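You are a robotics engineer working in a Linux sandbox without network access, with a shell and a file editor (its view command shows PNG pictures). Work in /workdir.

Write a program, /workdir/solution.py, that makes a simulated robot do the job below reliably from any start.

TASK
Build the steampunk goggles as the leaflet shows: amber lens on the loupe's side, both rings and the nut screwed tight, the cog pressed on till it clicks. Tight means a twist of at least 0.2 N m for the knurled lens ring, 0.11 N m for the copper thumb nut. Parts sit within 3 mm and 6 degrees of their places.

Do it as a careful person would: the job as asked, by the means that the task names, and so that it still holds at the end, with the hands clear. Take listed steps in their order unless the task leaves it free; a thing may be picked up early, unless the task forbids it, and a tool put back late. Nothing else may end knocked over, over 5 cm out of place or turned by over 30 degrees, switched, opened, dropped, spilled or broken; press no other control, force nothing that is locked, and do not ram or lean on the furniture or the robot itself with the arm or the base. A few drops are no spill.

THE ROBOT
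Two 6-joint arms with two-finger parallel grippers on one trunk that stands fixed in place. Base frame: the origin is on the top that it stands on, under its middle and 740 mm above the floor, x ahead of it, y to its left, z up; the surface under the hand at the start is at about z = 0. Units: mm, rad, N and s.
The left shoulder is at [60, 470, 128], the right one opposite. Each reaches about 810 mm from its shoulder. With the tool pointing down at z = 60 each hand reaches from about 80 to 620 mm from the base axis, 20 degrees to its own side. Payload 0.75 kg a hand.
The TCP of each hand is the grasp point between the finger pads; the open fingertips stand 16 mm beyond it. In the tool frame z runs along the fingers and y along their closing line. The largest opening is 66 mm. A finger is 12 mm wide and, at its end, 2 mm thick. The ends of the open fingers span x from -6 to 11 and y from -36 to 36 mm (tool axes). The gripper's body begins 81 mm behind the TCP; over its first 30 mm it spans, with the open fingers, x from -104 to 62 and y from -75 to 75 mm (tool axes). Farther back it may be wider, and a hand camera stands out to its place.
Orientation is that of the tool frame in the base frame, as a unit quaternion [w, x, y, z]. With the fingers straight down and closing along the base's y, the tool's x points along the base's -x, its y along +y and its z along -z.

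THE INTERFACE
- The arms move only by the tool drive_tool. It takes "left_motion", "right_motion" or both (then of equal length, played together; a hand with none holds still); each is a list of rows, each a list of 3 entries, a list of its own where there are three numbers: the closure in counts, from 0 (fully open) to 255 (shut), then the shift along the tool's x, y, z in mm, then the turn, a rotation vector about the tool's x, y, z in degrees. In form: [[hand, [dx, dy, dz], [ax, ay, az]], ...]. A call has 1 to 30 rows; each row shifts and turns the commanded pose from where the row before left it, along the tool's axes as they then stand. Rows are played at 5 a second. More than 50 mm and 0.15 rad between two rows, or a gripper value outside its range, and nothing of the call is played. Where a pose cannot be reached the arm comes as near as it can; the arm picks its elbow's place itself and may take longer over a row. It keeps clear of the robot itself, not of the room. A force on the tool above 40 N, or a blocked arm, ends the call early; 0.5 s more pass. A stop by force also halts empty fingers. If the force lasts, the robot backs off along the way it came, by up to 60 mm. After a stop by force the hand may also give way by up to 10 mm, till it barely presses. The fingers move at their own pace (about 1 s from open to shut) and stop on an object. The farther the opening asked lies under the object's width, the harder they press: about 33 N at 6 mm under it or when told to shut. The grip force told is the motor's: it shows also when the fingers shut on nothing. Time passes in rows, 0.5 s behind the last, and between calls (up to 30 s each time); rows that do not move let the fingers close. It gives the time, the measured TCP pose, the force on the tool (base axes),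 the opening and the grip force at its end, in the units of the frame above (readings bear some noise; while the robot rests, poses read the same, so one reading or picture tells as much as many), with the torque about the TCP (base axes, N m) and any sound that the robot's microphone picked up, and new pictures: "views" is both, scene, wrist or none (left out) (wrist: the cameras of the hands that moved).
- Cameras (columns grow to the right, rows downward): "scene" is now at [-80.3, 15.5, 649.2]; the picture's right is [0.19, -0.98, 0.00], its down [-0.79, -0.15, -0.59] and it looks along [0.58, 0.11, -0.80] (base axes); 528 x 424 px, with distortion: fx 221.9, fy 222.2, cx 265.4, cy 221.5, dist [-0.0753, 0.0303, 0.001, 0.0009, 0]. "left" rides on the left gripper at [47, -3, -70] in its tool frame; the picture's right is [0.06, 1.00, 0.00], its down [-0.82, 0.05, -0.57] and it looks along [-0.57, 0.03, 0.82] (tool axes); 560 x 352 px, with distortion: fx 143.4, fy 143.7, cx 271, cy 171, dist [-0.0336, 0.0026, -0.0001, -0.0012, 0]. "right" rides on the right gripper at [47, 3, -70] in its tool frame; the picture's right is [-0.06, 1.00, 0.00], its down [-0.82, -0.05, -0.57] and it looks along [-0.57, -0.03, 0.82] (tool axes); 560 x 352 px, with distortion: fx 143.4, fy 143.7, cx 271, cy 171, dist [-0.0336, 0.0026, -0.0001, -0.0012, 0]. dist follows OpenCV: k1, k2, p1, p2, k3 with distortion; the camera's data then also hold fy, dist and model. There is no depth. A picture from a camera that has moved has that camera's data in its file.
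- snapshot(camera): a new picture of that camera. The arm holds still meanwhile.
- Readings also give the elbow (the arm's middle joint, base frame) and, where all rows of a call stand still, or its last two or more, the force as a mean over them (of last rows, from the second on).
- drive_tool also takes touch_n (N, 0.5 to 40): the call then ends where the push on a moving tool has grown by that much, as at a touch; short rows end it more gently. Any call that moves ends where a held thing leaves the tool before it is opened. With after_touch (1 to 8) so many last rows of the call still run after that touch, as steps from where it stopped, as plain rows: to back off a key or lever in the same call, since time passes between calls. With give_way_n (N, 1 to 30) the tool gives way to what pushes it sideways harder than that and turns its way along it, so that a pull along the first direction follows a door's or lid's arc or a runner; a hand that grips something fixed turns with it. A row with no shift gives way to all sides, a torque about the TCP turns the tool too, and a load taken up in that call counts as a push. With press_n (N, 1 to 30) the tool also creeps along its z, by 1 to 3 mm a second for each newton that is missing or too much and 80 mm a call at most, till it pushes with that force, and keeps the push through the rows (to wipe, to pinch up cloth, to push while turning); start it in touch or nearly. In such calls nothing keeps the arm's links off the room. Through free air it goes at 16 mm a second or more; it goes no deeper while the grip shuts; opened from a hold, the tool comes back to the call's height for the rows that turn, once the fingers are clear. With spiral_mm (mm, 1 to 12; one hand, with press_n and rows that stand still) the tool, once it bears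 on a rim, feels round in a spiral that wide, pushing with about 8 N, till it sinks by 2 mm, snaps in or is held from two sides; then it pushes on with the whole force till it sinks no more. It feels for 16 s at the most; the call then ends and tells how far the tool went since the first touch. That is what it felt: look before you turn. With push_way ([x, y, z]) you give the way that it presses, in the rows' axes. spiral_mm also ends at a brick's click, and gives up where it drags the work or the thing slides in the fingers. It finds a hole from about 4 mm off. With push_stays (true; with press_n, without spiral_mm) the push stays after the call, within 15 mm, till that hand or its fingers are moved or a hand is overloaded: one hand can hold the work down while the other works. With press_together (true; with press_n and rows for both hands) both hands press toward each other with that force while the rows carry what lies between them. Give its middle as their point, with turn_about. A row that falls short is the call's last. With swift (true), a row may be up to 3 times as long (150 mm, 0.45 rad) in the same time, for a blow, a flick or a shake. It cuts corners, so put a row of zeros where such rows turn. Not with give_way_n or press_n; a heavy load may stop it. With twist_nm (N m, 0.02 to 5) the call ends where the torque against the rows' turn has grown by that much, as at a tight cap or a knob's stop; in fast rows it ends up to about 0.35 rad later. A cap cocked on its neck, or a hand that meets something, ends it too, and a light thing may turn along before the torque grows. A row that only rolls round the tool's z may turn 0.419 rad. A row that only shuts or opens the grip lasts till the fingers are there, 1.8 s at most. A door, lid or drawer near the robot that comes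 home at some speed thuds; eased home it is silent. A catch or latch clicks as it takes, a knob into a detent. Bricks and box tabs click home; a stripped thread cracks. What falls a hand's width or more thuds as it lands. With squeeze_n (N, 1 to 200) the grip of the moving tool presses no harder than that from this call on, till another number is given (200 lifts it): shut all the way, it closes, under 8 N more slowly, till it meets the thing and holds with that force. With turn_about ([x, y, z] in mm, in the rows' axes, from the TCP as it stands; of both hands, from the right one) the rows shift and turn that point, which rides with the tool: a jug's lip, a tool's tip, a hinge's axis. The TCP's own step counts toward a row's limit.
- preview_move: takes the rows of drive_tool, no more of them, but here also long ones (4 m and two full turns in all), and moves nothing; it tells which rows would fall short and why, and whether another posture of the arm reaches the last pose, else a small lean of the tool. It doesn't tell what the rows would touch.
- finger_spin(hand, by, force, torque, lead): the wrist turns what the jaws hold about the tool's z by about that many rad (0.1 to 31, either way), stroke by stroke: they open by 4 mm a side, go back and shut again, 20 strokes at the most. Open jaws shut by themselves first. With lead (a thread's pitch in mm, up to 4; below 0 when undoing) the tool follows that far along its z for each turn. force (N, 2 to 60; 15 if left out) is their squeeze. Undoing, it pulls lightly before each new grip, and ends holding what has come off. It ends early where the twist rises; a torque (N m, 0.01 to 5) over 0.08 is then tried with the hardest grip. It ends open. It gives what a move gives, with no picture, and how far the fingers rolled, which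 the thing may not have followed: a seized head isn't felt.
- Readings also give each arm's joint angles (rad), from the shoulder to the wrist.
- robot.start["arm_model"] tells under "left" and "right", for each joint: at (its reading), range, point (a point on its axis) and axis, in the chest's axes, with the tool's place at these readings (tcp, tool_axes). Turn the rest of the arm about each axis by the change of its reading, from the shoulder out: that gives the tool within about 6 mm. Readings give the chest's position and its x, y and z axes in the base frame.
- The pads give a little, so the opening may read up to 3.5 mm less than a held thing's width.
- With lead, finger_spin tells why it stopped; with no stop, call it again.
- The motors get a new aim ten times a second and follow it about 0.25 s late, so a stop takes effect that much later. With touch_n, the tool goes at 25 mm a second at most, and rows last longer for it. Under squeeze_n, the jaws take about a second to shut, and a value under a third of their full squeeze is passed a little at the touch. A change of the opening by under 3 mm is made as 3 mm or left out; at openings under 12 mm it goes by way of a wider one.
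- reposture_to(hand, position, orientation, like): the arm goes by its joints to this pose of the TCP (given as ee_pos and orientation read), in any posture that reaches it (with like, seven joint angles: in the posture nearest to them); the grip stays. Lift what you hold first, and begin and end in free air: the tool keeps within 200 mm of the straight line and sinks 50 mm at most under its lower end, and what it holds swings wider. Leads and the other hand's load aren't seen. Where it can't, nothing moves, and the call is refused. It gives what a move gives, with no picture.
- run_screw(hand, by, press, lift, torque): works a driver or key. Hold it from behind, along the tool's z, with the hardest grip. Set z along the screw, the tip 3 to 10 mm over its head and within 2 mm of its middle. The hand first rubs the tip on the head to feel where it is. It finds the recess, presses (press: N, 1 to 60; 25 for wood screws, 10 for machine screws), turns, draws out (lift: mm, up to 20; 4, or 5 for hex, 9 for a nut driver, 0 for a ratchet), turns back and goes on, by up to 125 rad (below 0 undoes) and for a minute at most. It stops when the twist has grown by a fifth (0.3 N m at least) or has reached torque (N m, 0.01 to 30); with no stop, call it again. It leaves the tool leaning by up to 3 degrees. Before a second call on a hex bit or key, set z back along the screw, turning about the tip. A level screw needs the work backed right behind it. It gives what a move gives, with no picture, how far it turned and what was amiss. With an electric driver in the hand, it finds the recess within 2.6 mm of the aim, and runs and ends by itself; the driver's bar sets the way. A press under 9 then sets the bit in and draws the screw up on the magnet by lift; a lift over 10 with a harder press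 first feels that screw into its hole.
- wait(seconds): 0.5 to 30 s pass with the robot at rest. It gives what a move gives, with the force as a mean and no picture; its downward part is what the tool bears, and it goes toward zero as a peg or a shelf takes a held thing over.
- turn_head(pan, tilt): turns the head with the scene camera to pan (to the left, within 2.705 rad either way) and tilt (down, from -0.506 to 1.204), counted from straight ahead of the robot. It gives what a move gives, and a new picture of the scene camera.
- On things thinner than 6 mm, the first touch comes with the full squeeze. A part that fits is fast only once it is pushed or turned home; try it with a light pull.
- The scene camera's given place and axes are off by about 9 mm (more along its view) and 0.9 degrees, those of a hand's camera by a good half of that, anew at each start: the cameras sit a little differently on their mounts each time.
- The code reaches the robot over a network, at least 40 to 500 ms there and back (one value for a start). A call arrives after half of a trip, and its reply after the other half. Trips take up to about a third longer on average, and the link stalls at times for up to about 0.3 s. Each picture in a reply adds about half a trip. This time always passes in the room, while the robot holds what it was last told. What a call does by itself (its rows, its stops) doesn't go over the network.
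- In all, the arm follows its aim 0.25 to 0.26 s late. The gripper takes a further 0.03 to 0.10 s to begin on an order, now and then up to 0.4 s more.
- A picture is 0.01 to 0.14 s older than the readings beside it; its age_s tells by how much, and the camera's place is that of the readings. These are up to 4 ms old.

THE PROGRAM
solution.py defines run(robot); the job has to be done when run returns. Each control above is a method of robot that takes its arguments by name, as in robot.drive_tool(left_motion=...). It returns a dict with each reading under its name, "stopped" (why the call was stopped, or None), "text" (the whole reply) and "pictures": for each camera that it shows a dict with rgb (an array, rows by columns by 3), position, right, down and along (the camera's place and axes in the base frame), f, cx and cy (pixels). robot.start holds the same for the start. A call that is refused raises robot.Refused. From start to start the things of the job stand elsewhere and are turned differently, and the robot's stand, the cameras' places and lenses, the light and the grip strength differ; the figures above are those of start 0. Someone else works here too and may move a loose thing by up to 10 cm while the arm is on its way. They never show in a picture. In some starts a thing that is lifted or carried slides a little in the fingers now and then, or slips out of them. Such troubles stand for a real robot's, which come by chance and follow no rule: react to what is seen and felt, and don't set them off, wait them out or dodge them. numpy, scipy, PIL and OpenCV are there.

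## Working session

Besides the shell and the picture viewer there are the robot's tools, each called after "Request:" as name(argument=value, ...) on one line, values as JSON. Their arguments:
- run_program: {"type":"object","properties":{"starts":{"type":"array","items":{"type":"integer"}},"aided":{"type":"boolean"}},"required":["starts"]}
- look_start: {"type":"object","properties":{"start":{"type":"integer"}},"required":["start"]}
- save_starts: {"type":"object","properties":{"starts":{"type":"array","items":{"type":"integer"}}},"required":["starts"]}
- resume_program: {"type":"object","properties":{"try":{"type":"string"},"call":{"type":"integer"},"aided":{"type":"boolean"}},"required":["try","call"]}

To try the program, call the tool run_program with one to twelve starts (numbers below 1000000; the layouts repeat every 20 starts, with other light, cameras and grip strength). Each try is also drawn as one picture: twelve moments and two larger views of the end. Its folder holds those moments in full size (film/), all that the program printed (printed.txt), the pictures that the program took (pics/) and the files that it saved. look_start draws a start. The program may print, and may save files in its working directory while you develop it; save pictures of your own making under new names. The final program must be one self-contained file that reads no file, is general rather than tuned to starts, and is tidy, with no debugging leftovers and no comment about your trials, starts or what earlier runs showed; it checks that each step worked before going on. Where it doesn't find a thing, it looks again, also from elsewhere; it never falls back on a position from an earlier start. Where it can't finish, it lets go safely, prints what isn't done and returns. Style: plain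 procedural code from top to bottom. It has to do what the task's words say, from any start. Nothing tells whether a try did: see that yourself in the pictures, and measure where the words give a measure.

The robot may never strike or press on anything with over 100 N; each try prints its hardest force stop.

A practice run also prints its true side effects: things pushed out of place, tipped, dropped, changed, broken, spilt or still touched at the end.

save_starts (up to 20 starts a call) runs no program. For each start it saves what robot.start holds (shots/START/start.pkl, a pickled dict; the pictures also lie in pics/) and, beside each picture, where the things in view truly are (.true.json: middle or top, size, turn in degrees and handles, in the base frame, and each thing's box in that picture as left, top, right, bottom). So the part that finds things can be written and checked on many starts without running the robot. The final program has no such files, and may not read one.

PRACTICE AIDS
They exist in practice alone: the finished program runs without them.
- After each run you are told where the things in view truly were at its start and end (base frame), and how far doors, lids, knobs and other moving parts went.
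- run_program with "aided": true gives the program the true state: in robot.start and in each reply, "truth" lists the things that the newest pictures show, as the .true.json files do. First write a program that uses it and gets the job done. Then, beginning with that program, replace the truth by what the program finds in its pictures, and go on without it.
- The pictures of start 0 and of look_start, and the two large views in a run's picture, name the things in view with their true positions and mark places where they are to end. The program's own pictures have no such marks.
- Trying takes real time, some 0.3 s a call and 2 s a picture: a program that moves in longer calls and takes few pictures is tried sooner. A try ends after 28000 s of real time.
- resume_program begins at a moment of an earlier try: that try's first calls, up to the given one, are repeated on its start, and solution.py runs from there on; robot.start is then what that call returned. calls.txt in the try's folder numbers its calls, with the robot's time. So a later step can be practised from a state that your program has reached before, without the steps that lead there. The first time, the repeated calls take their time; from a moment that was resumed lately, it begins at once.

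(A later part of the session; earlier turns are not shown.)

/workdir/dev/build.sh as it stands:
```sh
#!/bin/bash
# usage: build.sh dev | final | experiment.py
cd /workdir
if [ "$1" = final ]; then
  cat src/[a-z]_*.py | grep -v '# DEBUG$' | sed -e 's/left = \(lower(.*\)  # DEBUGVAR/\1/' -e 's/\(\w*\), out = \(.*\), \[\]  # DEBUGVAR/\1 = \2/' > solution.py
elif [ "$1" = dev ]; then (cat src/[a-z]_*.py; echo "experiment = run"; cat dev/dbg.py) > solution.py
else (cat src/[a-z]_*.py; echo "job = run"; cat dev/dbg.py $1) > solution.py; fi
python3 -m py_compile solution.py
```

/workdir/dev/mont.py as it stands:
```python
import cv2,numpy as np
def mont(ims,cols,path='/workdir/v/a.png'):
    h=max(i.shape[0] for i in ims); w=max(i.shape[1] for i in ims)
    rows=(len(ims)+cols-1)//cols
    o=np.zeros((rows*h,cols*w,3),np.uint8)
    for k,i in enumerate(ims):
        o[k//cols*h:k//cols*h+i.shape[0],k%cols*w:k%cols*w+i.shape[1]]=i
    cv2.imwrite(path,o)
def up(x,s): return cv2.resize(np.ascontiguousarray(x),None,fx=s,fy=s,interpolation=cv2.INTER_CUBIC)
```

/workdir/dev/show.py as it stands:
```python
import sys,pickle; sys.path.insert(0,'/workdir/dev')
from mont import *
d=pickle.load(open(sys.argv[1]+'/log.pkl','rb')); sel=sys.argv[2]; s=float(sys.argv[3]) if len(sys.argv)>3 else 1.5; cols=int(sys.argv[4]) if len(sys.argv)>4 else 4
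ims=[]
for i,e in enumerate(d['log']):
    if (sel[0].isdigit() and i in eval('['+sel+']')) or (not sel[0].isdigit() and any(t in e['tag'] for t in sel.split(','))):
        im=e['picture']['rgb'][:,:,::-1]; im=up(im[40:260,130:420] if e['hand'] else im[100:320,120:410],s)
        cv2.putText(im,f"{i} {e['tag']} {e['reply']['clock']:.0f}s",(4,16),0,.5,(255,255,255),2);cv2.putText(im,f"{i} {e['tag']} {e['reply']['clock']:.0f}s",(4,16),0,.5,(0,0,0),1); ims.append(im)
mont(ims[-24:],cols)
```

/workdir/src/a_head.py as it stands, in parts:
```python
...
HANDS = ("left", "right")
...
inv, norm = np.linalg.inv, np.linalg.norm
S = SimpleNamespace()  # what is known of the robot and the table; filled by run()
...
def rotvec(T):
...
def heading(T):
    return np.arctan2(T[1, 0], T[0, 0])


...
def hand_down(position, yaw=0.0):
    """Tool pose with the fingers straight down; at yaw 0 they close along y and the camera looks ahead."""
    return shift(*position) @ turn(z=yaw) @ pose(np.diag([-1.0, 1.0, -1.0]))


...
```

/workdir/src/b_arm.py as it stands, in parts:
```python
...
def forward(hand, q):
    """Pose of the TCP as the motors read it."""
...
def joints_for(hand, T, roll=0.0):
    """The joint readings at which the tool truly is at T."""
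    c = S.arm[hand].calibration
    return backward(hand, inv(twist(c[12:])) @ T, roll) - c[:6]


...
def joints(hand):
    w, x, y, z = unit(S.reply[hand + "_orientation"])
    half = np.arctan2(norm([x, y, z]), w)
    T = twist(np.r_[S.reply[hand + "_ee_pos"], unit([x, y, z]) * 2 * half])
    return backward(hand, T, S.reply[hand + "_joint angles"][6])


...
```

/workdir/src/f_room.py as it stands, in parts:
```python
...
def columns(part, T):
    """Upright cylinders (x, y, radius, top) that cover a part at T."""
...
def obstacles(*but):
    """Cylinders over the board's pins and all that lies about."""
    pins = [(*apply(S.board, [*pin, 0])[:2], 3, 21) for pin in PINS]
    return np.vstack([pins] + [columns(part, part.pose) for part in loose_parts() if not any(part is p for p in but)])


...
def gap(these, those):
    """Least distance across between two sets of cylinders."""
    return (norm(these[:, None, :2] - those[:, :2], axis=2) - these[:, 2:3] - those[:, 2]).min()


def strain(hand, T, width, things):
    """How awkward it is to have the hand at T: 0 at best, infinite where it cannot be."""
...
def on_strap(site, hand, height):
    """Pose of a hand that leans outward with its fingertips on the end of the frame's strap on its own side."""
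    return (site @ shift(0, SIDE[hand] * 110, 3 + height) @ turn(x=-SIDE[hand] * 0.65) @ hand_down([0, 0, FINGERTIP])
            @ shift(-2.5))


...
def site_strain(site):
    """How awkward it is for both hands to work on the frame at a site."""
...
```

```bash
cd /workdir && grep -v "^[0-9]*s     " runs/025_start8/debug.txt | cut -c1-250; python3 dev/show.py runs/025_start8 drag 2 3
```

```text
38s  calibration left 9 10 [10.25 -2.69  3.23]
71s  calibration right 10 10 [-1.87 -6.4  -1.08]
75s FOUND {'fra': (273, -31, 10, 0), 'amb': (173, 99, 9, 0), 'gre': (319, -185, 10, 4), 'fir': (130, 241, 6, 10), 'sec': (320, 152, 9, 0), 'spa': (349, -278, 0, 0), 'lou': (117, -177, 4, 36), 'nut': (262, -379, 9, 0), 'cog': (201, -249, 9, 0)}
75s DRAG loupe right 15.4 [ 124.49 -217.38   29.52] [ 159.49 -217.38   29.52] 0.3
112s  pressed 5.0 F[-0.8 -5.5  7.8] M[0.01 0.02 0.09] w0.0 g18.4 []
113s   drag [ 1.26 -1.23 -4.71] F[-3.9 -5.   4. ] M[ 0.08 -0.01  0.05] w0.0 g18.6 []
115s   drag [-0.63 -2.46 -5.02] F[-2.3 -3.8  1.8] M[-0.1   0.04  0.08] w0.0 g18.5 []
116s   drag [ 2.28 -2.35 -5.02] F[-3.7 -2.6  6.7] M[-0.1  0.   0.1] w0.0 g18.8 []
117s   drag [-0.8  -2.68 -4.94] F[-2.6 -5.9  0.9] M[0.06 0.09 0.05] w0.0 g18.7 []
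119s   drag [ 0.3  -1.96 -5.05] F[-3.1 -1.3  4.2] M[-0.05  0.11  0.09] w0.0 g19.2 []
120s   drag [-0.94 -2.11 -5.07] F[-2.6 -5.8  1.8] M[0.11 0.05 0.06] w0.0 g18.4 []
122s   drag [ 0.62 -1.48 -4.87] F[-1.8 -2.7  3.1] M[0.02 0.07 0.08] w0.0 g18.9 []
123s   drag [-1.05 -1.99 -5.09] F[-2.2 -4.2  2.2] M[-0.09  0.05  0.13] w0.0 g18.3 []
124s   drag [-0.69 -2.64 -5.19] F[-2.7 -6.   2.2] M[0.09 0.   0.09] w0.0 g18.7 []
126s   drag [ 0.1  -2.02 -5.11] F[-1.8 -3.6  3.6] M[ 0.01 -0.02  0.11] w0.0 g18.8 []
168s  calibration left 9 10 [11.26 -2.32  2.41]
202s  calibration right 10 10 [-1.8  -6.07 -0.79]
206s FOUND {'fra': (273, -31, 10, 0), 'amb': (173, 99, 9, 0), 'gre': (320, -185, 9, 0), 'fir': (320, 152, 9, 0), 'sec': (130, 241, 6, 11), 'spa': (349, -278, 0, 0), 'lou': (137, -176, 9, 0), 'nut': (262, -378, 9, 0), 'cog': (201, -249, 9, 0)}
```

View /workdir/v/a.png

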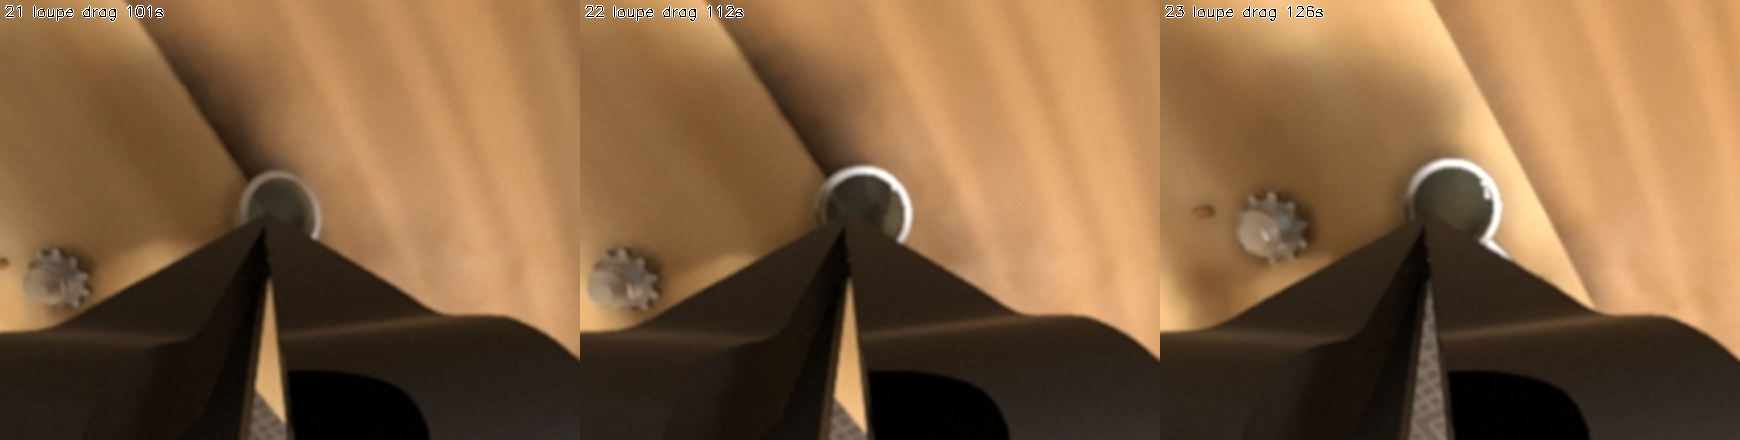

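```bash
cd /workdir && dev/build.sh dev
```

```text
(no output)
```

Request:
run_program(starts=[228,220,236,222,229,224,226,230,231,232,234,235])

```text
start 228: the simulator could not run this start; take another

start 220: the simulator could not run this start; take another

start 236: the simulator could not run this start; take another

start 222: the simulator could not run this start; take another

start 229: the program ran to its end; ended at 3239 s after 1696 calls; force stops 0; side effects: none; picture: runs/026_start229/film.png
truly, at the start (base frame, mm): goggle frame middle [192.0, -67.0, 38.0], turned -147.0 degrees; green goggle lens middle [200.0, 124.0, 14.0], turned 6.0 degrees; amber goggle lens middle [120.0, 155.0, 14.0], turned -90.0 degrees; black loupe spacer middle [280.0, -205.0, 13.0], turned -169.0 degrees; swing loupe middle [159.0, -241.0, 13.0], turned 154.0 degrees; knurled lens ring middle [206.0, 278.0, 16.0], turned 103.0 degrees; knurled lens ring middle [81.0, 232.0, 16.0], turned -40.0 degrees; copper thumb nut middle [308.0, -312.0, 7.0], turned -98.0 degrees; silver brow cog middle [115.0, -183.0, 16.0], turned -23.0 degrees; goggles leaflet middle [457.0, -78.0, 133.0], turned -85.0 degrees; goggles project board middle [170.0, -25.0, 11.0], turned -90.0 degrees
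truly, at the end (base frame, mm): goggle frame middle [230.0, 44.0, 37.0], turned -91.0 degrees; green goggle lens middle [231.0, 85.0, 40.0], turned -20.0 degrees; amber goggle lens middle [229.0, 5.0, 40.0], turned -69.0 degrees; black loupe spacer middle [250.0, -38.0, 36.0], turned -130.0 degrees; swing loupe middle [238.0, -13.0, 54.0], turned 118.0 degrees; knurled lens ring middle [229.0, 4.0, 41.0], turned -127.0 degrees; knurled lens ring middle [231.0, 84.0, 41.0], turned 175.0 degrees; copper thumb nut middle [251.0, -38.0, 64.0], turned -137.0 degrees; silver brow cog middle [115.0, -182.0, 16.0], turned -23.0 degrees; tall glass middle [496.0, 654.0, 75.0], turned 90.0 degrees; ball of twine middle [495.0, -705.0, 35.0], turned 90.0 degrees
Trouble: the right hand was held up on the nut: stopped in row 4 (right hand): the held thing left the tool; the commanded pose is now the measured one.
Trouble: the right hand was held up on the nut: stopped in row 4 (right hand): the held thing left the tool; the commanded pose is now the measured one.
Trouble: something is in the way of holding the frame down.
Trouble: something is in the way of holding the frame down.
Trouble: something is in the way of holding the frame down.
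Trouble: something is in the way of holding the frame down.
Trouble: something is in the way of holding the frame down.
Trouble: something is in the way of holding the frame down.
Trouble: something is in the way of holding the frame down.
Trouble: something is in the way of holding the frame down.
Trouble: something is in the way of holding the frame down.
Trouble: something is in the way of holding the frame down.
Trouble: something is in the way of holding the frame down.
Not done: screw the nut, centre the loupe, fit the cog

start 224: the program ran to its end; ended at 3157 s after 1873 calls; force stops 0; side effects: none; picture: runs/026_start224/film.png
truly, at the start (base frame, mm): goggle frame middle [315.0, -21.0, 38.0], turned -99.0 degrees; green goggle lens middle [423.0, 58.0, 5.0], turned -90.0 degrees; amber goggle lens middle [220.0, 67.0, 14.0], turned 139.0 degrees; black loupe spacer middle [387.0, -291.0, 13.0], turned 162.0 degrees; swing loupe middle [146.0, -208.0, 9.0], turned -10.0 degrees; knurled lens ring middle [361.0, 157.0, 16.0], turned -169.0 degrees; knurled lens ring middle [210.0, 231.0, 16.0], turned -176.0 degrees; copper thumb nut middle [340.0, -372.0, 16.0], turned 46.0 degrees; silver brow cog middle [226.0, -198.0, 17.0], turned 81.0 degrees; goggles project board middle [270.0, -75.0, 11.0], turned -90.0 degrees; goggles leaflet middle [572.0, -108.0, 133.0], turned -92.0 degrees
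truly, at the end (base frame, mm): goggle frame middle [252.0, 10.0, 38.0], turned -89.0 degrees; green goggle lens middle [251.0, 51.0, 41.0], turned -92.0 degrees; amber goggle lens middle [252.0, -29.0, 41.0], turned 74.0 degrees; black loupe spacer middle [275.0, -71.0, 37.0], turned -130.0 degrees; swing loupe middle [264.0, -46.0, 54.0], turned 113.0 degrees; knurled lens ring middle [251.0, 50.0, 41.0], turned -10.0 degrees; knurled lens ring middle [252.0, -30.0, 41.0], turned -12.0 degrees; copper thumb nut middle [275.0, -71.0, 65.0], turned 11.0 degrees; silver brow cog middle [228.0, -195.0, 17.0], turned 81.0 degrees; art brush middle [575.0, 599.0, 126.0], turned -162.0 degrees; art brush middle [582.0, 590.0, 125.0], turned -176.0 degrees; tall glass middle [597.0, 603.0, 75.0], turned 90.0 degrees; goggles project board middle [273.0, -72.0, 11.0], turned -90.0 degrees
Trouble: the right hand was held up on the nut: stopped in row 6 (right hand): the held thing left the tool; the commanded pose is now the measured one.
Trouble: the right hand was held up on the nut: stopped in row 6 (right hand): the held thing left the tool; the commanded pose is now the measured one.
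Trouble: the right hand was held up on the nut: stopped in row 3 (right hand): the held thing left the tool; the commanded pose is now the measured one.
Trouble: the right hand was held up on the nut: stopped in row 5 (right hand): the held thing left the tool; the commanded pose is now the measured one.
Trouble: something is in the way of holding the frame down.
Trouble: the right hand was held up on the nut: stopped in row 6 (right hand): the held thing left the tool; the commanded pose is now the measured one.
Trouble: something is in the way of holding the frame down.
Trouble: something is in the way of holding the frame down.
Trouble: something is in the way of holding the frame down.
Trouble: something is in the way of holding the frame down.
Trouble: something is in the way of holding the frame down.
Trouble: something is in the way of holding the frame down.
Trouble: something is in the way of holding the frame down.
Not done: screw the nut, centre the loupe, fit the cog

start 226: the simulator could not run this start; take another

start 230: the program ran to its end; ended at 1601 s after 862 calls; force stops 0; side effects: none; picture: runs/026_start230/film.png
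truly, at the start (base frame, mm): goggle frame middle [314.0, 50.0, 38.0], turned -74.0 degrees; green goggle lens middle [423.0, -197.0, 5.0], turned 108.0 degrees; amber goggle lens middle [220.0, 155.0, 14.0], turned -90.0 degrees; black loupe spacer middle [406.0, -75.0, 13.0], turned 6.0 degrees; swing loupe middle [240.0, -194.0, 13.0], turned 74.0 degrees; knurled lens ring middle [342.0, 288.0, 16.0], turned 5.0 degrees; knurled lens ring middle [156.0, 246.0, 13.0], turned -136.0 degrees; copper thumb nut middle [389.0, -315.0, 7.0], turned -124.0 degrees; silver brow cog middle [173.0, -200.0, 16.0], turned 61.0 degrees; goggles project board middle [270.0, -25.0, 11.0], turned -90.0 degrees; goggles leaflet middle [564.0, -8.0, 133.0], turned -90.0 degrees
truly, at the end (base frame, mm): goggle frame middle [236.0, 2.0, 38.0], turned -95.0 degrees; green goggle lens middle [239.0, 42.0, 41.0], turned 84.0 degrees; amber goggle lens middle [233.0, -38.0, 41.0], turned -121.0 degrees; black loupe spacer middle [251.0, -82.0, 37.0], turned 47.0 degrees; swing loupe middle [240.0, -57.0, 54.0], turned 114.0 degrees; knurled lens ring middle [233.0, -38.0, 41.0], turned 115.0 degrees; knurled lens ring middle [240.0, 42.0, 41.0], turned -42.0 degrees; copper thumb nut middle [251.0, -82.0, 65.0], turned -139.0 degrees; silver brow cog middle [251.0, 0.0, 47.0], turned 93.0 degrees; art brush middle [575.0, 649.0, 126.0], turned -162.0 degrees; art brush middle [582.0, 640.0, 125.0], turned -176.0 degrees; tall glass middle [597.0, 653.0, 75.0], turned 90.0 degrees
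Trouble: the green lens is not where it was.
The goggles are built.

start 231: the program did not end by itself; ended at 65 s after 49 calls; force stops 0; side effects: none; picture: runs/026_start231/film.png
truly, at the start (base frame, mm): goggle frame middle [328.0, -75.0, 37.0], turned 130.0 degrees; green goggle lens middle [419.0, 157.0, 5.0], turned 135.0 degrees; amber goggle lens middle [192.0, 165.0, 14.0], turned 81.0 degrees; black loupe spacer middle [305.0, -231.0, 22.0], turned 40.0 degrees; swing loupe middle [162.0, -208.0, 13.0], turned 45.0 degrees; knurled lens ring middle [315.0, 291.0, 14.0], turned 10.0 degrees; knurled lens ring middle [182.0, 245.0, 16.0], turned -132.0 degrees; copper thumb nut middle [502.0, -261.0, 7.0], turned 18.0 degrees; silver brow cog middle [183.0, -109.0, 16.0], turned 138.0 degrees; goggles project board middle [266.0, -30.0, 11.0], turned -91.0 degrees; goggles leaflet middle [574.0, 7.0, 133.0], turned -91.0 degrees
truly, at the end (base frame, mm): goggle frame middle [328.0, -75.0, 37.0], turned 130.0 degrees; green goggle lens middle [419.0, 157.0, 5.0], turned 135.0 degrees; amber goggle lens middle [192.0, 165.0, 14.0], turned 81.0 degrees; black loupe spacer middle [305.0, -231.0, 22.0], turned 40.0 degrees; swing loupe middle [162.0, -208.0, 13.0], turned 45.0 degrees; knurled lens ring middle [315.0, 291.0, 14.0], turned 10.0 degrees; knurled lens ring middle [182.0, 245.0, 16.0], turned -132.0 degrees; copper thumb nut middle [502.0, -261.0, 7.0], turned 18.0 degrees; silver brow cog middle [183.0, -109.0, 16.0], turned 138.0 degrees; art brush middle [575.0, 649.0, 126.0], turned -162.0 degrees; art brush middle [582.0, 640.0, 125.0], turned -176.0 degrees; tall glass middle [597.0, 653.0, 75.0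], turned 90.0 degrees

start 232: the program ran to its end; ended at 3308 s after 2193 calls; force stops 0; side effects: none; picture: runs/026_start232/film.png
truly, at the start (base frame, mm): goggle frame middle [193.0, -15.0, 38.0], turned -32.0 degrees; green goggle lens middle [330.0, 219.0, 5.0], turned -64.0 degrees; amber goggle lens middle [131.0, 133.0, 15.0], turned -61.0 degrees; black loupe spacer middle [204.0, -126.0, 22.0], turned -178.0 degrees; swing loupe middle [125.0, -249.0, 13.0], turned -92.0 degrees; knurled lens ring middle [216.0, 343.0, 14.0], turned 129.0 degrees; knurled lens ring middle [104.0, 333.0, 16.0], turned -77.0 degrees; copper thumb nut middle [325.0, -262.0, 7.0], turned 137.0 degrees; silver brow cog middle [111.0, -127.0, 16.0], turned -165.0 degrees; goggles leaflet middle [473.0, 27.0, 133.0], turned -89.0 degrees; goggles project board middle [170.0, 25.0, 11.0], turned -90.0 degrees
truly, at the end (base frame, mm): goggle frame middle [228.0, 41.0, 37.0], turned -96.0 degrees; green goggle lens middle [233.0, 81.0, 40.0], turned 25.0 degrees; amber goggle lens middle [224.0, 2.0, 41.0], turned -39.0 degrees; black loupe spacer middle [145.0, -80.0, 16.0], turned -88.0 degrees; swing loupe middle [126.0, -250.0, 13.0], turned -92.0 degrees; knurled lens ring middle [224.0, 2.0, 41.0], turned -137.0 degrees; knurled lens ring middle [233.0, 81.0, 41.0], turned 106.0 degrees; copper thumb nut middle [325.0, -262.0, 7.0], turned 137.0 degrees; silver brow cog middle [111.0, -128.0, 16.0], turned -166.0 degrees; ball of twine middle [495.0, -655.0, 35.0], turned 90.0 degrees; tall glass middle [496.0, 704.0, 75.0], turned 90.0 degrees
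Trouble: the left hand was held up: stopped in row 1 (left hand): the held thing left the tool; the commanded pose is now the measured one.
Trouble: the spacer is not where it was.
Trouble: the spacer is not found.
Not done: fit the spacer, fit the loupe, fit the nut, screw the nut, centre the loupe, fit the cog

start 234: the program ran to its end; ended at 1267 s after 775 calls; force stops 0; side effects: none; picture: runs/026_start234/film.png
truly, at the start (base frame, mm): goggle frame middle [297.0, -150.0, 38.0], turned -174.0 degrees; green goggle lens middle [406.0, -25.0, 5.0], turned 65.0 degrees; amber goggle lens middle [232.0, 120.0, 14.0], turned -21.0 degrees; black loupe spacer middle [407.0, 77.0, 13.0], turned -137.0 degrees; swing loupe middle [230.0, 7.0, 14.0], turned 128.0 degrees; knurled lens ring middle [261.0, 211.0, 16.0], turned -9.0 degrees; knurled lens ring middle [150.0, 159.0, 13.0], turned 140.0 degrees; copper thumb nut middle [405.0, -308.0, 7.0], turned -69.0 degrees; silver brow cog middle [211.0, -64.0, 17.0], turned -97.0 degrees; goggles project board middle [266.0, -39.0, 11.0], turned -90.0 degrees; goggles leaflet middle [557.0, -98.0, 133.0], turned -87.0 degrees
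truly, at the end (base frame, mm): goggle frame middle [298.0, 24.0, 38.0], turned -96.0 degrees; green goggle lens middle [302.0, 64.0, 41.0], turned 38.0 degrees; amber goggle lens middle [293.0, -15.0, 41.0], turned -48.0 degrees; black loupe spacer middle [311.0, -59.0, 37.0], turned -160.0 degrees; swing loupe middle [300.0, -34.0, 54.0], turned 112.0 degrees; knurled lens ring middle [293.0, -16.0, 41.0], turned 154.0 degrees; knurled lens ring middle [302.0, 64.0, 41.0], turned -120.0 degrees; copper thumb nut middle [310.0, -60.0, 65.0], turned -108.0 degrees; silver brow cog middle [312.0, 23.0, 47.0], turned -65.0 degrees; art brush middle [575.0, 649.0, 126.0], turned -162.0 degrees; art brush middle [582.0, 640.0, 125.0], turned -176.0 degrees; tall glass middle [596.0, 654.0, 75.0], turned 90.0 degrees
The goggles are built.

start 235: the simulator could not run this start; take another
```

```bash
cd /workdir; ls -d runs/026*; ls -la runs/026_start231; cat runs/026_start231/debug.txt runs/026_start231/printed.txt; tail -3 runs/026_start231/calls.txt; free -m; cat /sys/fs/cgroup/memory.max /sys/fs/cgroup/memory.peak /sys/fs/cgroup/memory.events 2>/dev/null; df -h /workdir | tail -1; du -sh runs
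```

```text
runs/026_start220
runs/026_start222
runs/026_start224
runs/026_start226
runs/026_start228
runs/026_start229
runs/026_start230
runs/026_start231
runs/026_start232
runs/026_start234
runs/026_start235
runs/026_start236
total 1340
drwxr-xr-x  4 agent agent    4096 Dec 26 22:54 .
drwxr-xr-x 69 agent agent    4096 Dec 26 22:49 ..
-rw-r--r--  1 agent agent     977 Jan  1  1970 calls.txt
-rw-r--r--  1 agent agent     291 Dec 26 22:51 debug.txt
drwxr-xr-x  2 agent agent    4096 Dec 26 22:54 film
-rw-r--r--  1 agent agent 1254613 Jan  1  1970 film.png
drwxr-xr-x  2 agent agent    4096 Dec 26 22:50 pics
-rw-r--r--  1 agent agent       0 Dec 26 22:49 printed.txt
-rw-r--r--  1 agent agent   87389 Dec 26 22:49 solution.py
32s  calibration left 10 10 [  4.16 -12.49   0.22]
61s  calibration right 10 10 [-12.07 -11.07  -0.42]
65s     frame [323.28 -91.58   9.87] 0.28 0.17
65s     frame [323.33 -91.54   9.85] 0.38 0.17
65s     frame [277.69 249.31   9.87] 0.07 0.07
65s     frame [277.23 254.19   8.75] 0.07 0.04
47 60.7 s drive_tool
48 60.8 s snapshot
49 64.8 s drive_tool
               total        used        free      shared  buff/cache   available
Mem:            3984         366        3258          13         594        3617
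Swap:              0           0           0
/dev/vda        252G  5.6G   76G   7% /
4.0G	runs
```

```bash
cd /workdir && cat > dev/dig.sh <<'EOF'
#!/bin/bash
# dig.sh RUN from_s to_s [width]
awk -v a=$2 -v b=$3 '{t=$1+0; if (t>=a && t<=b) print}' runs/$1/debug.txt | grep -v "^[0-9]*s     " | sed -e 's/  */ /g; s/\[ /[/g; s/ \]/]/g' | cut -c1-${4:-230}
EOF
chmod +x dev/dig.sh; grep -n "PLAN\|TROUBLE" runs/026_start229/debug.txt | cut -c1-100 | head -16; t=$(grep "PLAN nut" runs/026_start229/debug.txt | head -1 | cut -d s -f1); dev/dig.sh 026_start229 $t $((t+700)) 260 | grep -v " frame [0-9]"
```

```text
45:90s PLAN frame right 5.3 [228.  -4.   9.] 0.0
54:168s PLAN amber lens left 3.2 seat 0.2
70:235s PLAN green lens left 1.0 seat 0.0
88:289s PLAN first ring left 0.8 seat 0.01
104:372s PLAN second ring left 3.7 seat 0.4
144:755s PLAN spacer right 0.1 seat 0.01
156:840s PLAN loupe right 0.6 seat 0.01
168:916s PLAN frame right 5.0 [228.  60.   9.] 0.0
177:961s PLAN nut right 0.1 seat 0.01
251:1493s TROUBLE the right hand was held up on the nut: stopped in row 4 (right hand): the held thi
270:1684s TROUBLE the right hand was held up on the nut: stopped in row 4 (right hand): the held thi
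289:1844s TROUBLE something is in the way of holding the frame down
308:1978s TROUBLE something is in the way of holding the frame down
327:2122s TROUBLE something is in the way of holding the frame down
344:2264s TROUBLE something is in the way of holding the frame down
363:2406s TROUBLE something is in the way of holding the frame down
961s PLAN nut right 0.1 seat 0.01
975s nut seen [-0.03 0.21 0.96 0.2 0.3 -0.] 0.57
987s gripped [-0.27 0.34 0.45] F[-1.6 -0.8 0.6] M[-0.02 0.08 0.02] w20.8 g23.5 []
988s held nut [-0.05 0.02 -0.01 0.01 0.07 -0.02] 0.84/0 0.63/8 0.36/12 0.12/2
996s held nut [-0.03 0.05 0.03 0.03 0.01 -0.05] 0.79/0 0.60/7 0.37/12 0.17/3
1001s held nut [0. 0.06 0.02 0.03 0. -0.06] 0.79/0 0.64/8 0.34/11 0.16/1
1009s hover [0.05 -0.03 0.82]
1024s lowered -0.7 [-1.46 -0.11 0.72] F[-1. -5.8 7.7] M[0.13 0.16 0.13] w20.8 g23.9 []
1030s seated nut [-0.21 -0.41 0.51 -0.24 0.97 -0.] 0.67
1073s hold 6.0 F[0.1 -1.3 11.] M[-0.06 0.1 0.08] w0.0 g14.2 []
1093s regrip [0.3 0.68 1.57] F[0.1 -0.1 3.1] M[0.02 0.07 0.03] w20.6 g23.9 []
1109s stroke 1.3:0.10 2.6:0.14 3.9:0.08 5.2:0.18 5.5:0.11 [-0.34 2.78 6.43]
1126s regrip [0.6 0.81 -1.] F[-0.1 -0.9 0.3] M[-0.04 -0.05 0.02] w21.0 g24.0 []
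1142s stroke 6.8:0.16 8.1:0.10 9.4:0.12 10.7:0.14 11.0:0.13 [-0.51 2.7 4.18]
1161s regrip [0.06 0.13 -0.1] F[2.4 6.7 -0.2] M[-0.13 -0.08 0.13] w20.6 g23.9 []
1178s stroke 12.3:0.12 13.6:0.06 14.9:0.12 16.2:0.13 16.5:0.08 [-1.51 1.77 4.87]
1194s regrip [-0.38 -0.26 -0.71] F[1.9 5.5 0.8] M[-0.14 -0.1 0.12] w21.0 g23.6 []
1211s stroke 17.8:0.14 19.1:0.11 20.4:0.14 21.7:0.15 22.0:0.09 [-0.51 1.19 3.94]
1225s regrip [0.24 0.17 -0.53] F[2.9 6.7 -0.9] M[-0.15 0.01 0.06] w20.6 g24.7 []
1242s stroke 23.3:0.07 24.6:0.10 25.9:0.12 27.2:0.12 27.5:0.11 [-0.27 2.07 3.71]
1259s regrip [-0.26 -0.06 0.96] F[-0.2 -3.7 2.2] M[0.23 0.09 0.14] w21.0 g24.3 []
1279s stroke 28.8:0.14 30.1:0.09 30.6:0.05 31.1:0.13 31.6:0.17 32.1:0.12 32.6:0.13 33.0:0.13 [-0.37 1.5 5.2]
1294s regrip [0.91 0.18 0.47] F[2.2 5.4 -0.1] M[-0.15 -0.13 -0.01] w20.6 g23.5 []
1324s stroke 33.5:0.13 34.0:0.12 34.5:0.14 35.0:0.11 35.5:0.12 36.0:0.09 36.5:0.09 37.0:0.13 37.5:0.15 38.0:0.20 38.1:0.20 38.2:0.28 38.3:0.28 38.4:0.28 38.5:0.24 [-0.77 0.82 5.45]
1338s seated nut [0.46 0.12 0.15 -0.5 0.84 -0.] 0.64
1349s loupe -4.8 [-0.25 -0.1 -0.24 0.12 -0.05 -6.05] 0.46
1385s hold 5.9 F[-2.5 -0.9 10.8] M[-0.2 0.19 0.23] w0.0 g14.7 []
1385s EASE nut 1.5
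1401s regrip [0.5 0.73 0.97] F[-0.5 -0.1 2.7] M[0.08 -0.05 0.03] w20.8 g23.9 []
1403s back 0.25 -0.09
1405s back 0.5 -0.09
1407s back 0.75 0.04
1409s back 1.0 0.04
1411s back 1.25 0.02
1413s back 1.5 0.14
1424s loupe -4.6 [-0.13 0.14 0.11 0.09 -0.17 -6.22] 0.51
1441s swing 0.0 -0.5 F[3.6 7.8 -0.6] M[-0.08 0. 0.11] w28.4 g24.1 []
1467s regrip [-0.32 -0.11 -0.72] F[1.9 2.9 -0.4] M[-0.03 -0.04 0.08] w20.4 g24.4 []
1493s TROUBLE the right hand was held up on the nut: stopped in row 4 (right hand): the held thing left the tool; the commanded pose is now the measured one
1553s calibration left 9 10 [5.32 19.7 3.12]
1593s calibration right 10 10 [7.48 14.98 1.79]
1598s FOUND {'fra': (232, 63, 9, 0), 'cog': (117, -164, 9, 0)}
1654s hold 7.8 F[-1.1 0.6 11.] M[-0.02 0.19 0.08] w0.0 g17.0 []
```

```bash
cd /workdir && dev/dig.sh 026_start229 1590 2130 260; echo; grep -n "PLAN\|TROUBLE" runs/026_start224/debug.txt | cut -c1-100 | head -16; t=$(grep "PLAN nut" runs/026_start224/debug.txt | head -1 | cut -d s -f1); dev/dig.sh 026_start224 $((t+200)) $((t+1300)) 260 | grep -v "s frame [0-9]\|calibration"
```

```text
1593s calibration right 10 10 [7.48 14.98 1.79]
1598s FOUND {'fra': (232, 63, 9, 0), 'cog': (117, -164, 9, 0)}
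1654s hold 7.8 F[-1.1 0.6 11.] M[-0.02 0.19 0.08] w0.0 g17.0 []
1667s frame 0.6 [0.31 0.53 2.6 -0.47 0.11 1.29] 0.57
1676s regrip [-0.1 1. 2.46] F[0.8 2.2 2.4] M[0.04 0.18 0.04] w21.0 g23.7 []
1684s TROUBLE the right hand was held up on the nut: stopped in row 4 (right hand): the held thing left the tool; the commanded pose is now the measured one
1746s calibration left 10 10 [5.61 19.6 2.41]
1788s calibration right 10 10 [7.52 14.77 0.7]
1794s FOUND {'fra': (229, 64, 9, 0), 'cog': (117, -164, 9, 0)}
1844s hold 55.7 F[0.1 0.1 2.8] M[0.03 0.02 0.05] w0.0 g17.9 []
1844s TROUBLE something is in the way of holding the frame down
1881s calibration left 6 7 [5.82 20.14 1.68]
1920s calibration right 10 10 [7.94 14.84 1.53]
1925s FOUND {'fra': (229, 64, 9, 0), 'cog': (117, -164, 9, 0)}
1978s hold 43.9 F[0.7 -0.8 2.4] M[0.01 0.03 0.09] w0.0 g18.6 []
1978s TROUBLE something is in the way of holding the frame down
2024s calibration left 10 10 [5.68 19.64 2.06]
2064s calibration right 10 10 [7.43 14.84 1.58]
2069s FOUND {'fra': (229, 64, 9, 0), 'cog': (117, -164, 9, 0)}
2122s hold 48.8 F[0.4 0.4 2.5] M[0.04 -0.04 0.07] w0.0 g18.1 []
2122s TROUBLE something is in the way of holding the frame down

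49:80s PLAN frame right 4.7 [267.  -4.  10.] 0.0
56:144s PLAN frame right 4.7 [267.  -4.  10.] 0.0
63:183s PLAN amber lens left 1.2 seat 0.0
75:250s PLAN green lens left 1.1 seat 0.0
91:306s PLAN first ring left 0.3 seat 0.0
104:360s PLAN second ring left 0.1 seat 0.01
134:675s PLAN spacer right 0.1 seat 0.0
146:738s PLAN loupe right 3.4 seat 0.4
160:798s PLAN nut right 0.1 seat 0.0
212:1142s TROUBLE the right hand was held up on the nut: stopped in row 6 (right hand): the held thi
230:1330s TROUBLE the right hand was held up on the nut: stopped in row 6 (right hand): the held thi
250:1571s TROUBLE the right hand was held up on the nut: stopped in row 3 (right hand): the held thi
271:1807s TROUBLE the right hand was held up on the nut: stopped in row 5 (right hand): the held thi
286:1982s TROUBLE something is in the way of holding the frame down
305:2234s TROUBLE the right hand was held up on the nut: stopped in row 6 (right hand): the held thi
324:2326s PLAN frame right 4.6 [254.  12.  10.] 0.0
1001s regrip [-0.1 -0.02 0.55] F[-3.9 -7.8 -0.3] M[0.1 0.04 0.07] w20.7 g21.5 []
1017s stroke 17.8:0.14 19.1:0.07 20.4:0.10 21.7:0.12 22.0:0.12 [0.6 0.97 2.71]
1030s regrip [-0.05 0.19 -0.65] F[2.9 5.7 -0.2] M[-0.04 -0.03 0.04] w21.0 g21.4 []
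1045s stroke 23.3:0.08 24.6:0.09 25.9:0.12 27.2:0.15 27.5:0.08 [0.64 0.39 0.56]
1057s regrip [-0.17 0.26 -0.8] F[1.1 2.6 0.] M[-0.11 0.15 -0.13] w20.7 g20.8 []
1077s stroke 28.8:0.10 30.1:0.17 30.2:0.12 30.7:0.16 31.2:0.10 31.7:0.12 32.2:0.17 32.7:0.12 33.0:0.11 [0.38 1.14 2.27]
1091s regrip [-0.11 0.12 -0.7] F[2.4 5.7 -0.1] M[-0.24 -0.02 0.12] w21.0 g21.5 []
1114s stroke 33.5:0.10 34.0:0.14 34.5:0.11 35.0:0.10 35.5:0.13 36.0:0.04 36.5:0.14 37.0:0.09 37.5:0.12 38.0:0.14 38.5:0.30 [0.88 -1.02 2.87]
1128s regrip [-0.04 0.01 -0.14] F[-0.4 -0.4 2.3] M[-0.04 0.02 0.1] w20.7 g21.3 []
1142s TROUBLE the right hand was held up on the nut: stopped in row 6 (right hand): the held thing left the tool; the commanded pose is now the measured one
1236s FOUND {'fra': (265, 2, 10, 0), 'cog': (230, -194, 10, 0)}
1298s hold 6.1 F[-3.2 5.2 9.7] M[-0.03 0.31 -0.02] w0.0 g15.9 []
1324s regrip [-0.03 0.18 0.25] F[2. 3.9 0.] M[-0.13 -0.04 0.07] w21.0 g21.0 []
1330s TROUBLE the right hand was held up on the nut: stopped in row 6 (right hand): the held thing left the tool; the commanded pose is now the measured one
1425s FOUND {'fra': (262, 2, 10, 0), 'cog': (230, -194, 10, 0)}
1533s hold 7.8 F[-4.2 5.6 2.1] M[-0.06 0.14 0.08] w0.0 g16.8 []
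1563s regrip [0.05 0.21 -0.79] F[2.4 5.1 -0.2] M[-0.15 -0.04 0.08] w21.0 g20.8 []
1571s TROUBLE the right hand was held up on the nut: stopped in row 3 (right hand): the held thing left the tool; the commanded pose is now the measured one
1663s FOUND {'fra': (278, 8, 10, 0), 'cog': (230, -194, 10, 0)}
1774s hold 6.5 F[-7.2 2.5 5.] M[-0.07 0.07 0.2] w0.0 g16.3 []
1796s regrip [0.01 -0.64 -0.95] F[2.6 3.8 0.] M[-0.19 0.09 0.07] w21.0 g20.9 []
1807s TROUBLE the right hand was held up on the nut: stopped in row 5 (right hand): the held thing left the tool; the commanded pose is now the measured one
1902s FOUND {'fra': (276, 13, 10, 0), 'cog': (230, -194, 10, 0)}
1982s hold 18.8 F[1.4 -0.8 2.9] M[0.11 0.06 0.] w0.0 g16.2 []
1982s TROUBLE something is in the way of holding the frame down
2061s FOUND {'fra': (276, 13, 10, 0), 'cog': (230, -194, 10, 0)}
```

```bash
cd /workdir && cat > dev/r5.py <<'EOF'
exec(open('/workdir/dev/load.py').read())
for n in sys.argv[1:]:
    d=pickle.load(open(f'runs/{n}/log.pkl','rb'))
    for k,v in d['state'].items(): setattr(S,k,v)
    L=d['log']
    for i,e in enumerate(L):
        if e['hand'] is None:
            S.reply=e['reply']; print(n,round(e['reply']['clock']),*[f"{h} {np.array(S.reply[h+'_ee_pos'])} {rotvec(inv(hand_down([0,0,0]))@forward(h,joints(h)))*57.3}" for h in HANDS])
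EOF
python3 dev/r5.py 026_start229 026_start224 | cut -c1-200; echo; grep "PLAN\|TROUBLE\|FOUND" runs/026_start232/debug.txt | cut -c1-200 | head -20
```

```text
026_start229 9 left [268.4 452.9 224.6] [ 1.26 -2.41 -0.11] right [ 267.  -451.3  228.1] [-0.8  -2.41  0.23]
026_start229 1516 left [279.3 430.6 220.5] [-0.8  -2.52  3.1 ] right [ 260.8 -473.5  218. ] [ 1.15 -2.52  0.57]
026_start229 1710 left [277.6 433.3 224.8] [ 0.57 -3.21  2.87] right [ 261.9 -473.7  219.8] [ 1.26 -2.64  0.69]
026_start229 1855 left [277.6 432.  225.5] [ 0.69 -3.21  2.06] right [ 264.  -471.6  218.6] [ 2.18 -1.83  0.46]
026_start229 1988 left [281.1 431.1 225.6] [ 0.57 -3.1   2.29] right [ 263.5 -472.8  222.5] [ 2.41 -1.72  0.69]
026_start229 2132 left [278.1 431.4 225.8] [ 0.46 -3.21  2.75] right [ 262.7 -471.8  220.4] [ 2.41 -1.6   0.69]
026_start229 2274 left [278.6 433.5 225.7] [ 0.46 -3.33  2.75] right [ 263.7 -472.   221. ] [ 2.52 -1.72  0.34]
026_start229 2416 left [275.9 432.8 225.8] [ 0.8  -3.44  2.41] right [ 261.7 -471.5  219.3] [ 2.18 -1.72  0.69]
026_start229 2544 left [278.1 430.7 225.9] [ 0.46 -2.98  2.41] right [ 261.9 -471.2  220.5] [ 2.29 -1.49  0.69]
026_start229 2686 left [276.9 431.2 225.9] [ 0.57 -3.33  2.64] right [ 260.4 -471.2  220.4] [ 2.41 -1.49  0.69]
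026_start229 2828 left [277.1 435.4 228.1] [ 0.34 -3.33  2.75] right [ 265.4 -472.   218.9] [ 2.41 -1.6   0.57]
026_start229 2970 left [276.8 433.3 226.2] [ 0.46 -3.44  2.64] right [ 260.8 -470.2  218.7] [ 2.18 -1.6   0.46]
026_start229 3098 left [276.2 433.4 227.1] [ 0.34 -3.1   2.75] right [ 263.9 -471.7  216.6] [ 2.52 -1.72  0.69]
026_start224 8 left [266.3 450.8 227.1] [ 1.26 -2.52  0.  ] right [ 267.9 -449.7  225.8] [-1.03 -2.29  0.11]
026_start224 1164 left [268.  445.7 224.8] [ 1.38 -1.15  1.49] right [ 261.9 -459.4  220. ] [ 1.49 -0.46  3.67]
026_start224 1352 left [266.8 444.2 225.5] [ 2.18 -1.83  0.57] right [ 262.5 -458.6  220.1] [ 1.6  -0.8   2.86]
026_start224 1593 left [265.1 445.4 224.3] [ 2.18 -1.49  0.69] right [ 262.5 -458.4  218.8] [ 1.49 -0.46  3.09]
026_start224 1829 left [266.6 446.5 229.6] [ 2.86 -2.06  0.11] right [ 263.3 -460.4  218.2] [ 1.38 -0.57  3.55]
026_start224 1991 left [268.2 451.  227. ] [ 2.86 -2.06  0.  ] right [ 268.4 -455.5  218.7] [2.75 0.11 3.21]
026_start224 2253 left [266.5 448.3 228.3] [ 4.47 -2.75  0.34] right [ 261.1 -456.9  216. ] [ 1.6  -0.46  3.21]
026_start224 2430 left [266.  449.9 227. ] [ 4.47 -2.87  0.11] right [ 267.8 -455.3  219. ] [ 2.64 -0.    2.87]
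026_start224 2550 left [266.1 450.3 228. ] [ 4.36 -2.75  0.11] right [ 267.2 -455.   219.2] [ 2.87 -0.23  3.55]
026_start224 2669 left [265.2 448.6 226.7] [ 4.36 -2.75  0.23] right [ 266.9 -455.3  219.4] [ 2.75 -0.    3.21]
026_start224 2791 left [265.8 448.2 227.5] [ 4.24 -2.75  0.11] right [ 266.7 -454.5  218.1] [ 2.75 -0.11  2.98]
026_start224 2916 left [264.1 449.5 227.9] [ 4.36 -2.75 -0.  ] right [ 267.  -456.1  218.9] [ 2.87 -0.11  3.55]
026_start224 3037 left [265.7 450.5 228.2] [ 4.36 -2.75  0.34] right [ 268.9 -454.1  220.4] [ 2.87 -0.11  3.44]

77s FOUND {'fra': (189, -18, 10, 0), 'amb': (128, 131, 10, 0), 'gre': (328, 215, 0, 0), 'fir': (214, 339, 8, 14), 'sec': (102, 331, 9, 0), 'spa': (199, -129, 9, 0), 'lou': (120, -224, 9, 0), 'nut': (3
77s PLAN frame left 5.0 [228.  28.   9.] 0.0
151s PLAN frame left 4.8 [228.  28.   9.] 0.0
191s PLAN frame left 4.8 [228.  28.   9.] 0.0
231s PLAN frame left 4.8 [228.  28.   9.] 0.0
276s PLAN frame left 4.8 [228.  28.   9.] 0.0
322s PLAN frame left 4.8 [228.  28.   9.] 0.0
362s PLAN frame left 4.8 [228.  28.   9.] 0.0
402s PLAN frame left 4.8 [228.  28.   9.] 0.0
446s PLAN frame left 4.8 [228.  28.   9.] 0.0
482s PLAN frame left 4.8 [228.  28.   9.] 0.0
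519s PLAN frame left 4.8 [228.  28.   9.] 0.0
560s PLAN frame left 4.8 [228.  28.   9.] 0.0
600s PLAN frame left 4.8 [228.  28.   9.] 0.0
636s PLAN frame left 4.8 [228.  28.   9.] 0.0
678s PLAN frame left 4.8 [228.  28.   9.] 0.0
721s PLAN frame left 4.8 [228.  28.   9.] 0.0
758s PLAN frame left 4.8 [228.  28.   9.] 0.0
798s PLAN frame left 4.8 [228.  28.   9.] 0.0
837s PLAN frame left 4.8 [228.  28.   9.] 0.0
```

```bash
cd /workdir && dev/dig.sh 026_start232 140 240 200; echo ...; grep "PLAN\|TROUBLE\|FOUND" runs/026_start232/debug.txt | grep -v "PLAN frame" | cut -c1-200; cat > dev/r6.py <<'EOF'
exec(open('/workdir/dev/load.py').read())
for n in sys.argv[1:]:
    d=pickle.load(open(f'runs/{n}/log.pkl','rb'))
    for k,v in d['state'].items(): setattr(S,k,v)
    F=S.frame.pose; pins=obstacles(*S.parts.values())
    print(n,F[:3,3],np.degrees(heading(F)),'gap',gap(columns(S.frame,F),pins),'site strain',site_strain(F),'board',S.board[:3,3], 'pins',pins[:,:2].ravel())
    for h in HANDS:
        print(h,'foot',S.arm[h].calibration[12:15],'lead',S.arm[h].lead.ravel()*1000)
        for z in (30,8,-5):
            T=on_strap(F,h,z); print('  ',z,T[:3,3],joints_for(h,T),strain(h,T,0,pins))
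EOF
python3 dev/r6.py 026_start229 026_start224 026_start232
```

```text
145s set down 0.4 F[-3.2 8.7 2.4] M[0.04 -0.05 0.03] w52.3 g32.9 []
151s frame 0.6 [0.82 1.11 0.46 0. 0.12 0.12] 0.32
151s frame 2 [0.85 1.16 0.5 0.05 0.08 0.11] 0.32
151s frame 5 [0.85 1.15 0.5 0.05 0.08 0.12] 0.32
151s PLAN frame left 4.8 [228. 28. 9.] 0.0
160s frame seen [-0.97 0.42 0.38 0.73 1.19 0.37] 0.38
171s gripped [-0.35 -0.31 0.29] F[-0.9 3.4 2.7] M[-0.02 0.03 -0.01] w52.3 g32.9 []
173s held frame [-0.56 -0.04 0.14 0.26 -0.77 0.33] 0.36/1 0.26/2 0.25/4 0.24/1
177s held frame [-0.54 -0. 0.16 0.26 -0.75 0.35] 0.38/1 0.28/2 0.26/4 0.25/2
184s set down 0.9 F[-3.5 6.9 5.1] M[-0.08 0.03 0.21] w52.3 g32.9 []
191s frame 0.6 [0.5 -0.17 0.29 -0.04 0.16 0.69] 0.35
191s frame 2 [0.53 -0.25 0.24 -0.04 0.12 0.72] 0.35
191s frame 5 [0.54 -0.25 0.24 -0.04 0.11 0.72] 0.35
191s PLAN frame left 4.8 [228. 28. 9.] 0.0
200s frame seen [0.1 0.56 0.13 0.2 0.66 -0.15] 0.38
210s gripped [0.07 0.11 -0.53] F[-0.5 2.6 0.9] M[-0.18 -0.07 0.09] w52.3 g32.4 []
212s held frame [-0.94 0.06 -0.3 0.54 -0.07 -0.01] 0.39/4 0.27/1 0.21/3 0.21/1
216s held frame [-0.97 0.09 -0.27 0.47 -0.11 -0.02] 0.39/4 0.27/3 0.22/3 0.26/2
225s set down 1.0 F[-2.2 3.8 2.5] M[-0.07 -0.04 0.12] w52.3 g32.6 []
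231s frame 0.6 [1.1 0.02 0.93 0.33 0.3 0.4] 0.35
231s frame 2 [1.15 -0. 0.92 0.35 0.24 0.43] 0.35
231s frame 5 [1.15 0.01 0.91 0.34 0.23 0.43] 0.35
231s PLAN frame left 4.8 [228. 28. 9.] 0.0
238s frame seen [-0. -0.76 -0.61 0.05 0.48 -0.02] 0.36
...
77s FOUND {'fra': (189, -18, 10, 0), 'amb': (128, 131, 10, 0), 'gre': (328, 215, 0, 0), 'fir': (214, 339, 8, 14), 'sec': (102, 331, 9, 0), 'spa': (199, -129, 9, 0), 'lou': (120, -224, 9, 0), 'nut': (3
1716s TROUBLE the left hand was held up: stopped in row 1 (left hand): the held thing left the tool; the commanded pose is now the measured one
1811s FOUND {'fra': (235, 32, 9, 0), 'amb': (128, 131, 10, 0), 'gre': (328, 216, 0, 0), 'fir': (214, 340, 8, 14), 'sec': (102, 331, 9, 0), 'spa': (199, -129, 9, 0), 'lou': (120, -223, 9, 0), 'nut': (3
2368s PLAN amber lens left 2.7 seat 0.21
2425s PLAN green lens left 2.2 seat 0.0
2481s PLAN first ring left 0.7 seat 0.0
2540s PLAN second ring left 1.9 seat 0.2
2879s PLAN spacer right 0.1 seat 0.01
2892s TROUBLE the spacer is not where it was
2987s FOUND {'fra': (224, 40, 9, 0), 'spa': None, 'lou': (120, -224, 9, 0), 'nut': (319, -265, 0, 0), 'cog': (106, -129, 9, 0)}
2987s TROUBLE the spacer is not found
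3083s FOUND {'fra': (223, 39, 9, 0), 'spa': (150, -90, 16, 87), 'lou': (120, -224, 9, 0), 'nut': (319, -266, 0, 0), 'cog': (105, -129, 9, 0)}
3231s FOUND {'fra': (224, 40, 9, 0), 'spa': (161, -90, 16, 90), 'lou': (120, -224, 9, 0), 'nut': (319, -265, 0, 0), 'cog': (106, -129, 9, 0)}
3231s PLAN spacer right 3.4 [127.06 -80.    19.49] 0.1
026_start229 [229.16  63.96   9.  ] -0.5025073388418234 gap 122.17367865283887 site strain 5.044138874878633 board [170.09  -5.45   0.  ] pins [ 242.57 -184.46  243.4  -244.46  172.71 -195.43]
left foot [ 5.53 19.69  1.71] lead [ -6. -31. -17.   0.   0.  -5.   5.  -6.  -3.   0.   0.   2.]
   30 [232.71 183.62  54.74] [ 0.84 -0.03  2.42  1.02  0.48 -0.12] 1.725510981905296
   8 [232.71 183.62  32.74] [ 0.84  0.04  2.44  1.18  0.44 -0.3 ] 1.8933571459880354
   -5 [232.71 183.62  19.74] [ 0.84  0.08  2.45  1.29  0.42 -0.42] inf
right foot [ 7.5  14.62  1.06] lead [ -6. -31. -17.   0.   0.  -5.   5.  -6.  -3.   0.   0.   2.]
   30 [230.61 -55.74  54.74] [1.05 0.14 2.18 0.88 0.36 0.28] 1.5848841742535384
   8 [230.61 -55.74  32.74] [1.05 0.19 2.2  1.04 0.32 0.11] 1.7450624492972766
   -5 [230.61 -55.74  19.74] [ 1.05  0.23  2.21  1.16  0.3  -0.02] inf
026_start224 [252.41  11.94  10.  ] 0.938780488604778 gap 146.82398541349895 site strain 4.18765603682525 board [273.96 -70.66   0.  ] pins [ 344.06 -250.62  344.09 -310.62  274.06 -260.66]
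left foot [0.35 1.19 1.05] lead [ -6. -31. -17.   0.   0.  -5.   5.  -6.  -3.   0.   0.   2.]
   30 [252.95 131.65  55.74] [ 0.86  0.06  2.29  1.    0.49 -0.01] 1.7043538405822711
   8 [252.95 131.65  33.74] [ 0.86  0.12  2.31  1.15  0.45 -0.17] 1.850878310474156
   -5 [252.95 131.65  20.74] [ 0.86  0.16  2.32  1.24  0.43 -0.28] inf
right foot [ 2.62 -0.74  1.14] lead [ -6. -31. -17.   0.   0.  -5.   5.  -6.  -3.   0.   0.   2.]
   30 [ 256.87 -107.68   55.74] [0.9  0.12 2.21 0.93 0.5  0.13] 1.6275362219799265
   8 [ 256.87 -107.68   33.74] [ 0.9   0.18  2.23  1.06  0.46 -0.01] 1.7550250043737137
   -5 [ 256.87 -107.68   20.74] [ 0.9   0.21  2.23  1.14  0.44 -0.11] inf
026_start232 [223.81  39.57   9.  ] -6.837932705836186 gap 74.71601787673872 site strain inf board [165.82  22.3    0.  ] pins [ 234.41 -158.24  233.95 -218.24  164.34 -167.7 ]
left foot [-6.06 -2.65  0.  ] lead [ -6. -31. -17.   0.   0.  -5.   5.  -6.  -3.   0.   0.   2.]
   30 [240.54 158.11  54.74] [ 0.73  0.    2.36  1.12  0.6  -0.17] 1.8206638712199426
   8 [240.54 158.11  32.74] [ 0.73  0.07  2.38  1.24  0.56 -0.31] 1.9449895287286214
   -5 [240.54 158.11  19.74] [ 0.73  0.11  2.39  1.31  0.54 -0.4 ] inf
right foot [-7.6  -0.44  0.29] lead [ -2.96 -29.52 -15.89   0.73   2.27  -1.8    6.35  -7.57  -3.54   0.73   2.27   5.85]
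   30 [212.04 -79.55  54.74] [1.06 0.1  2.23 0.97 0.3  0.38] 1.6838478603930396
   8 [212.04 -79.55  32.74] [1.06 0.16 2.24 1.21 0.26 0.13] 1.9123684892195936
   -5 [212.04 -79.55  19.74] [ 1.06  0.2   2.25  1.39  0.24 -0.05] inf
```

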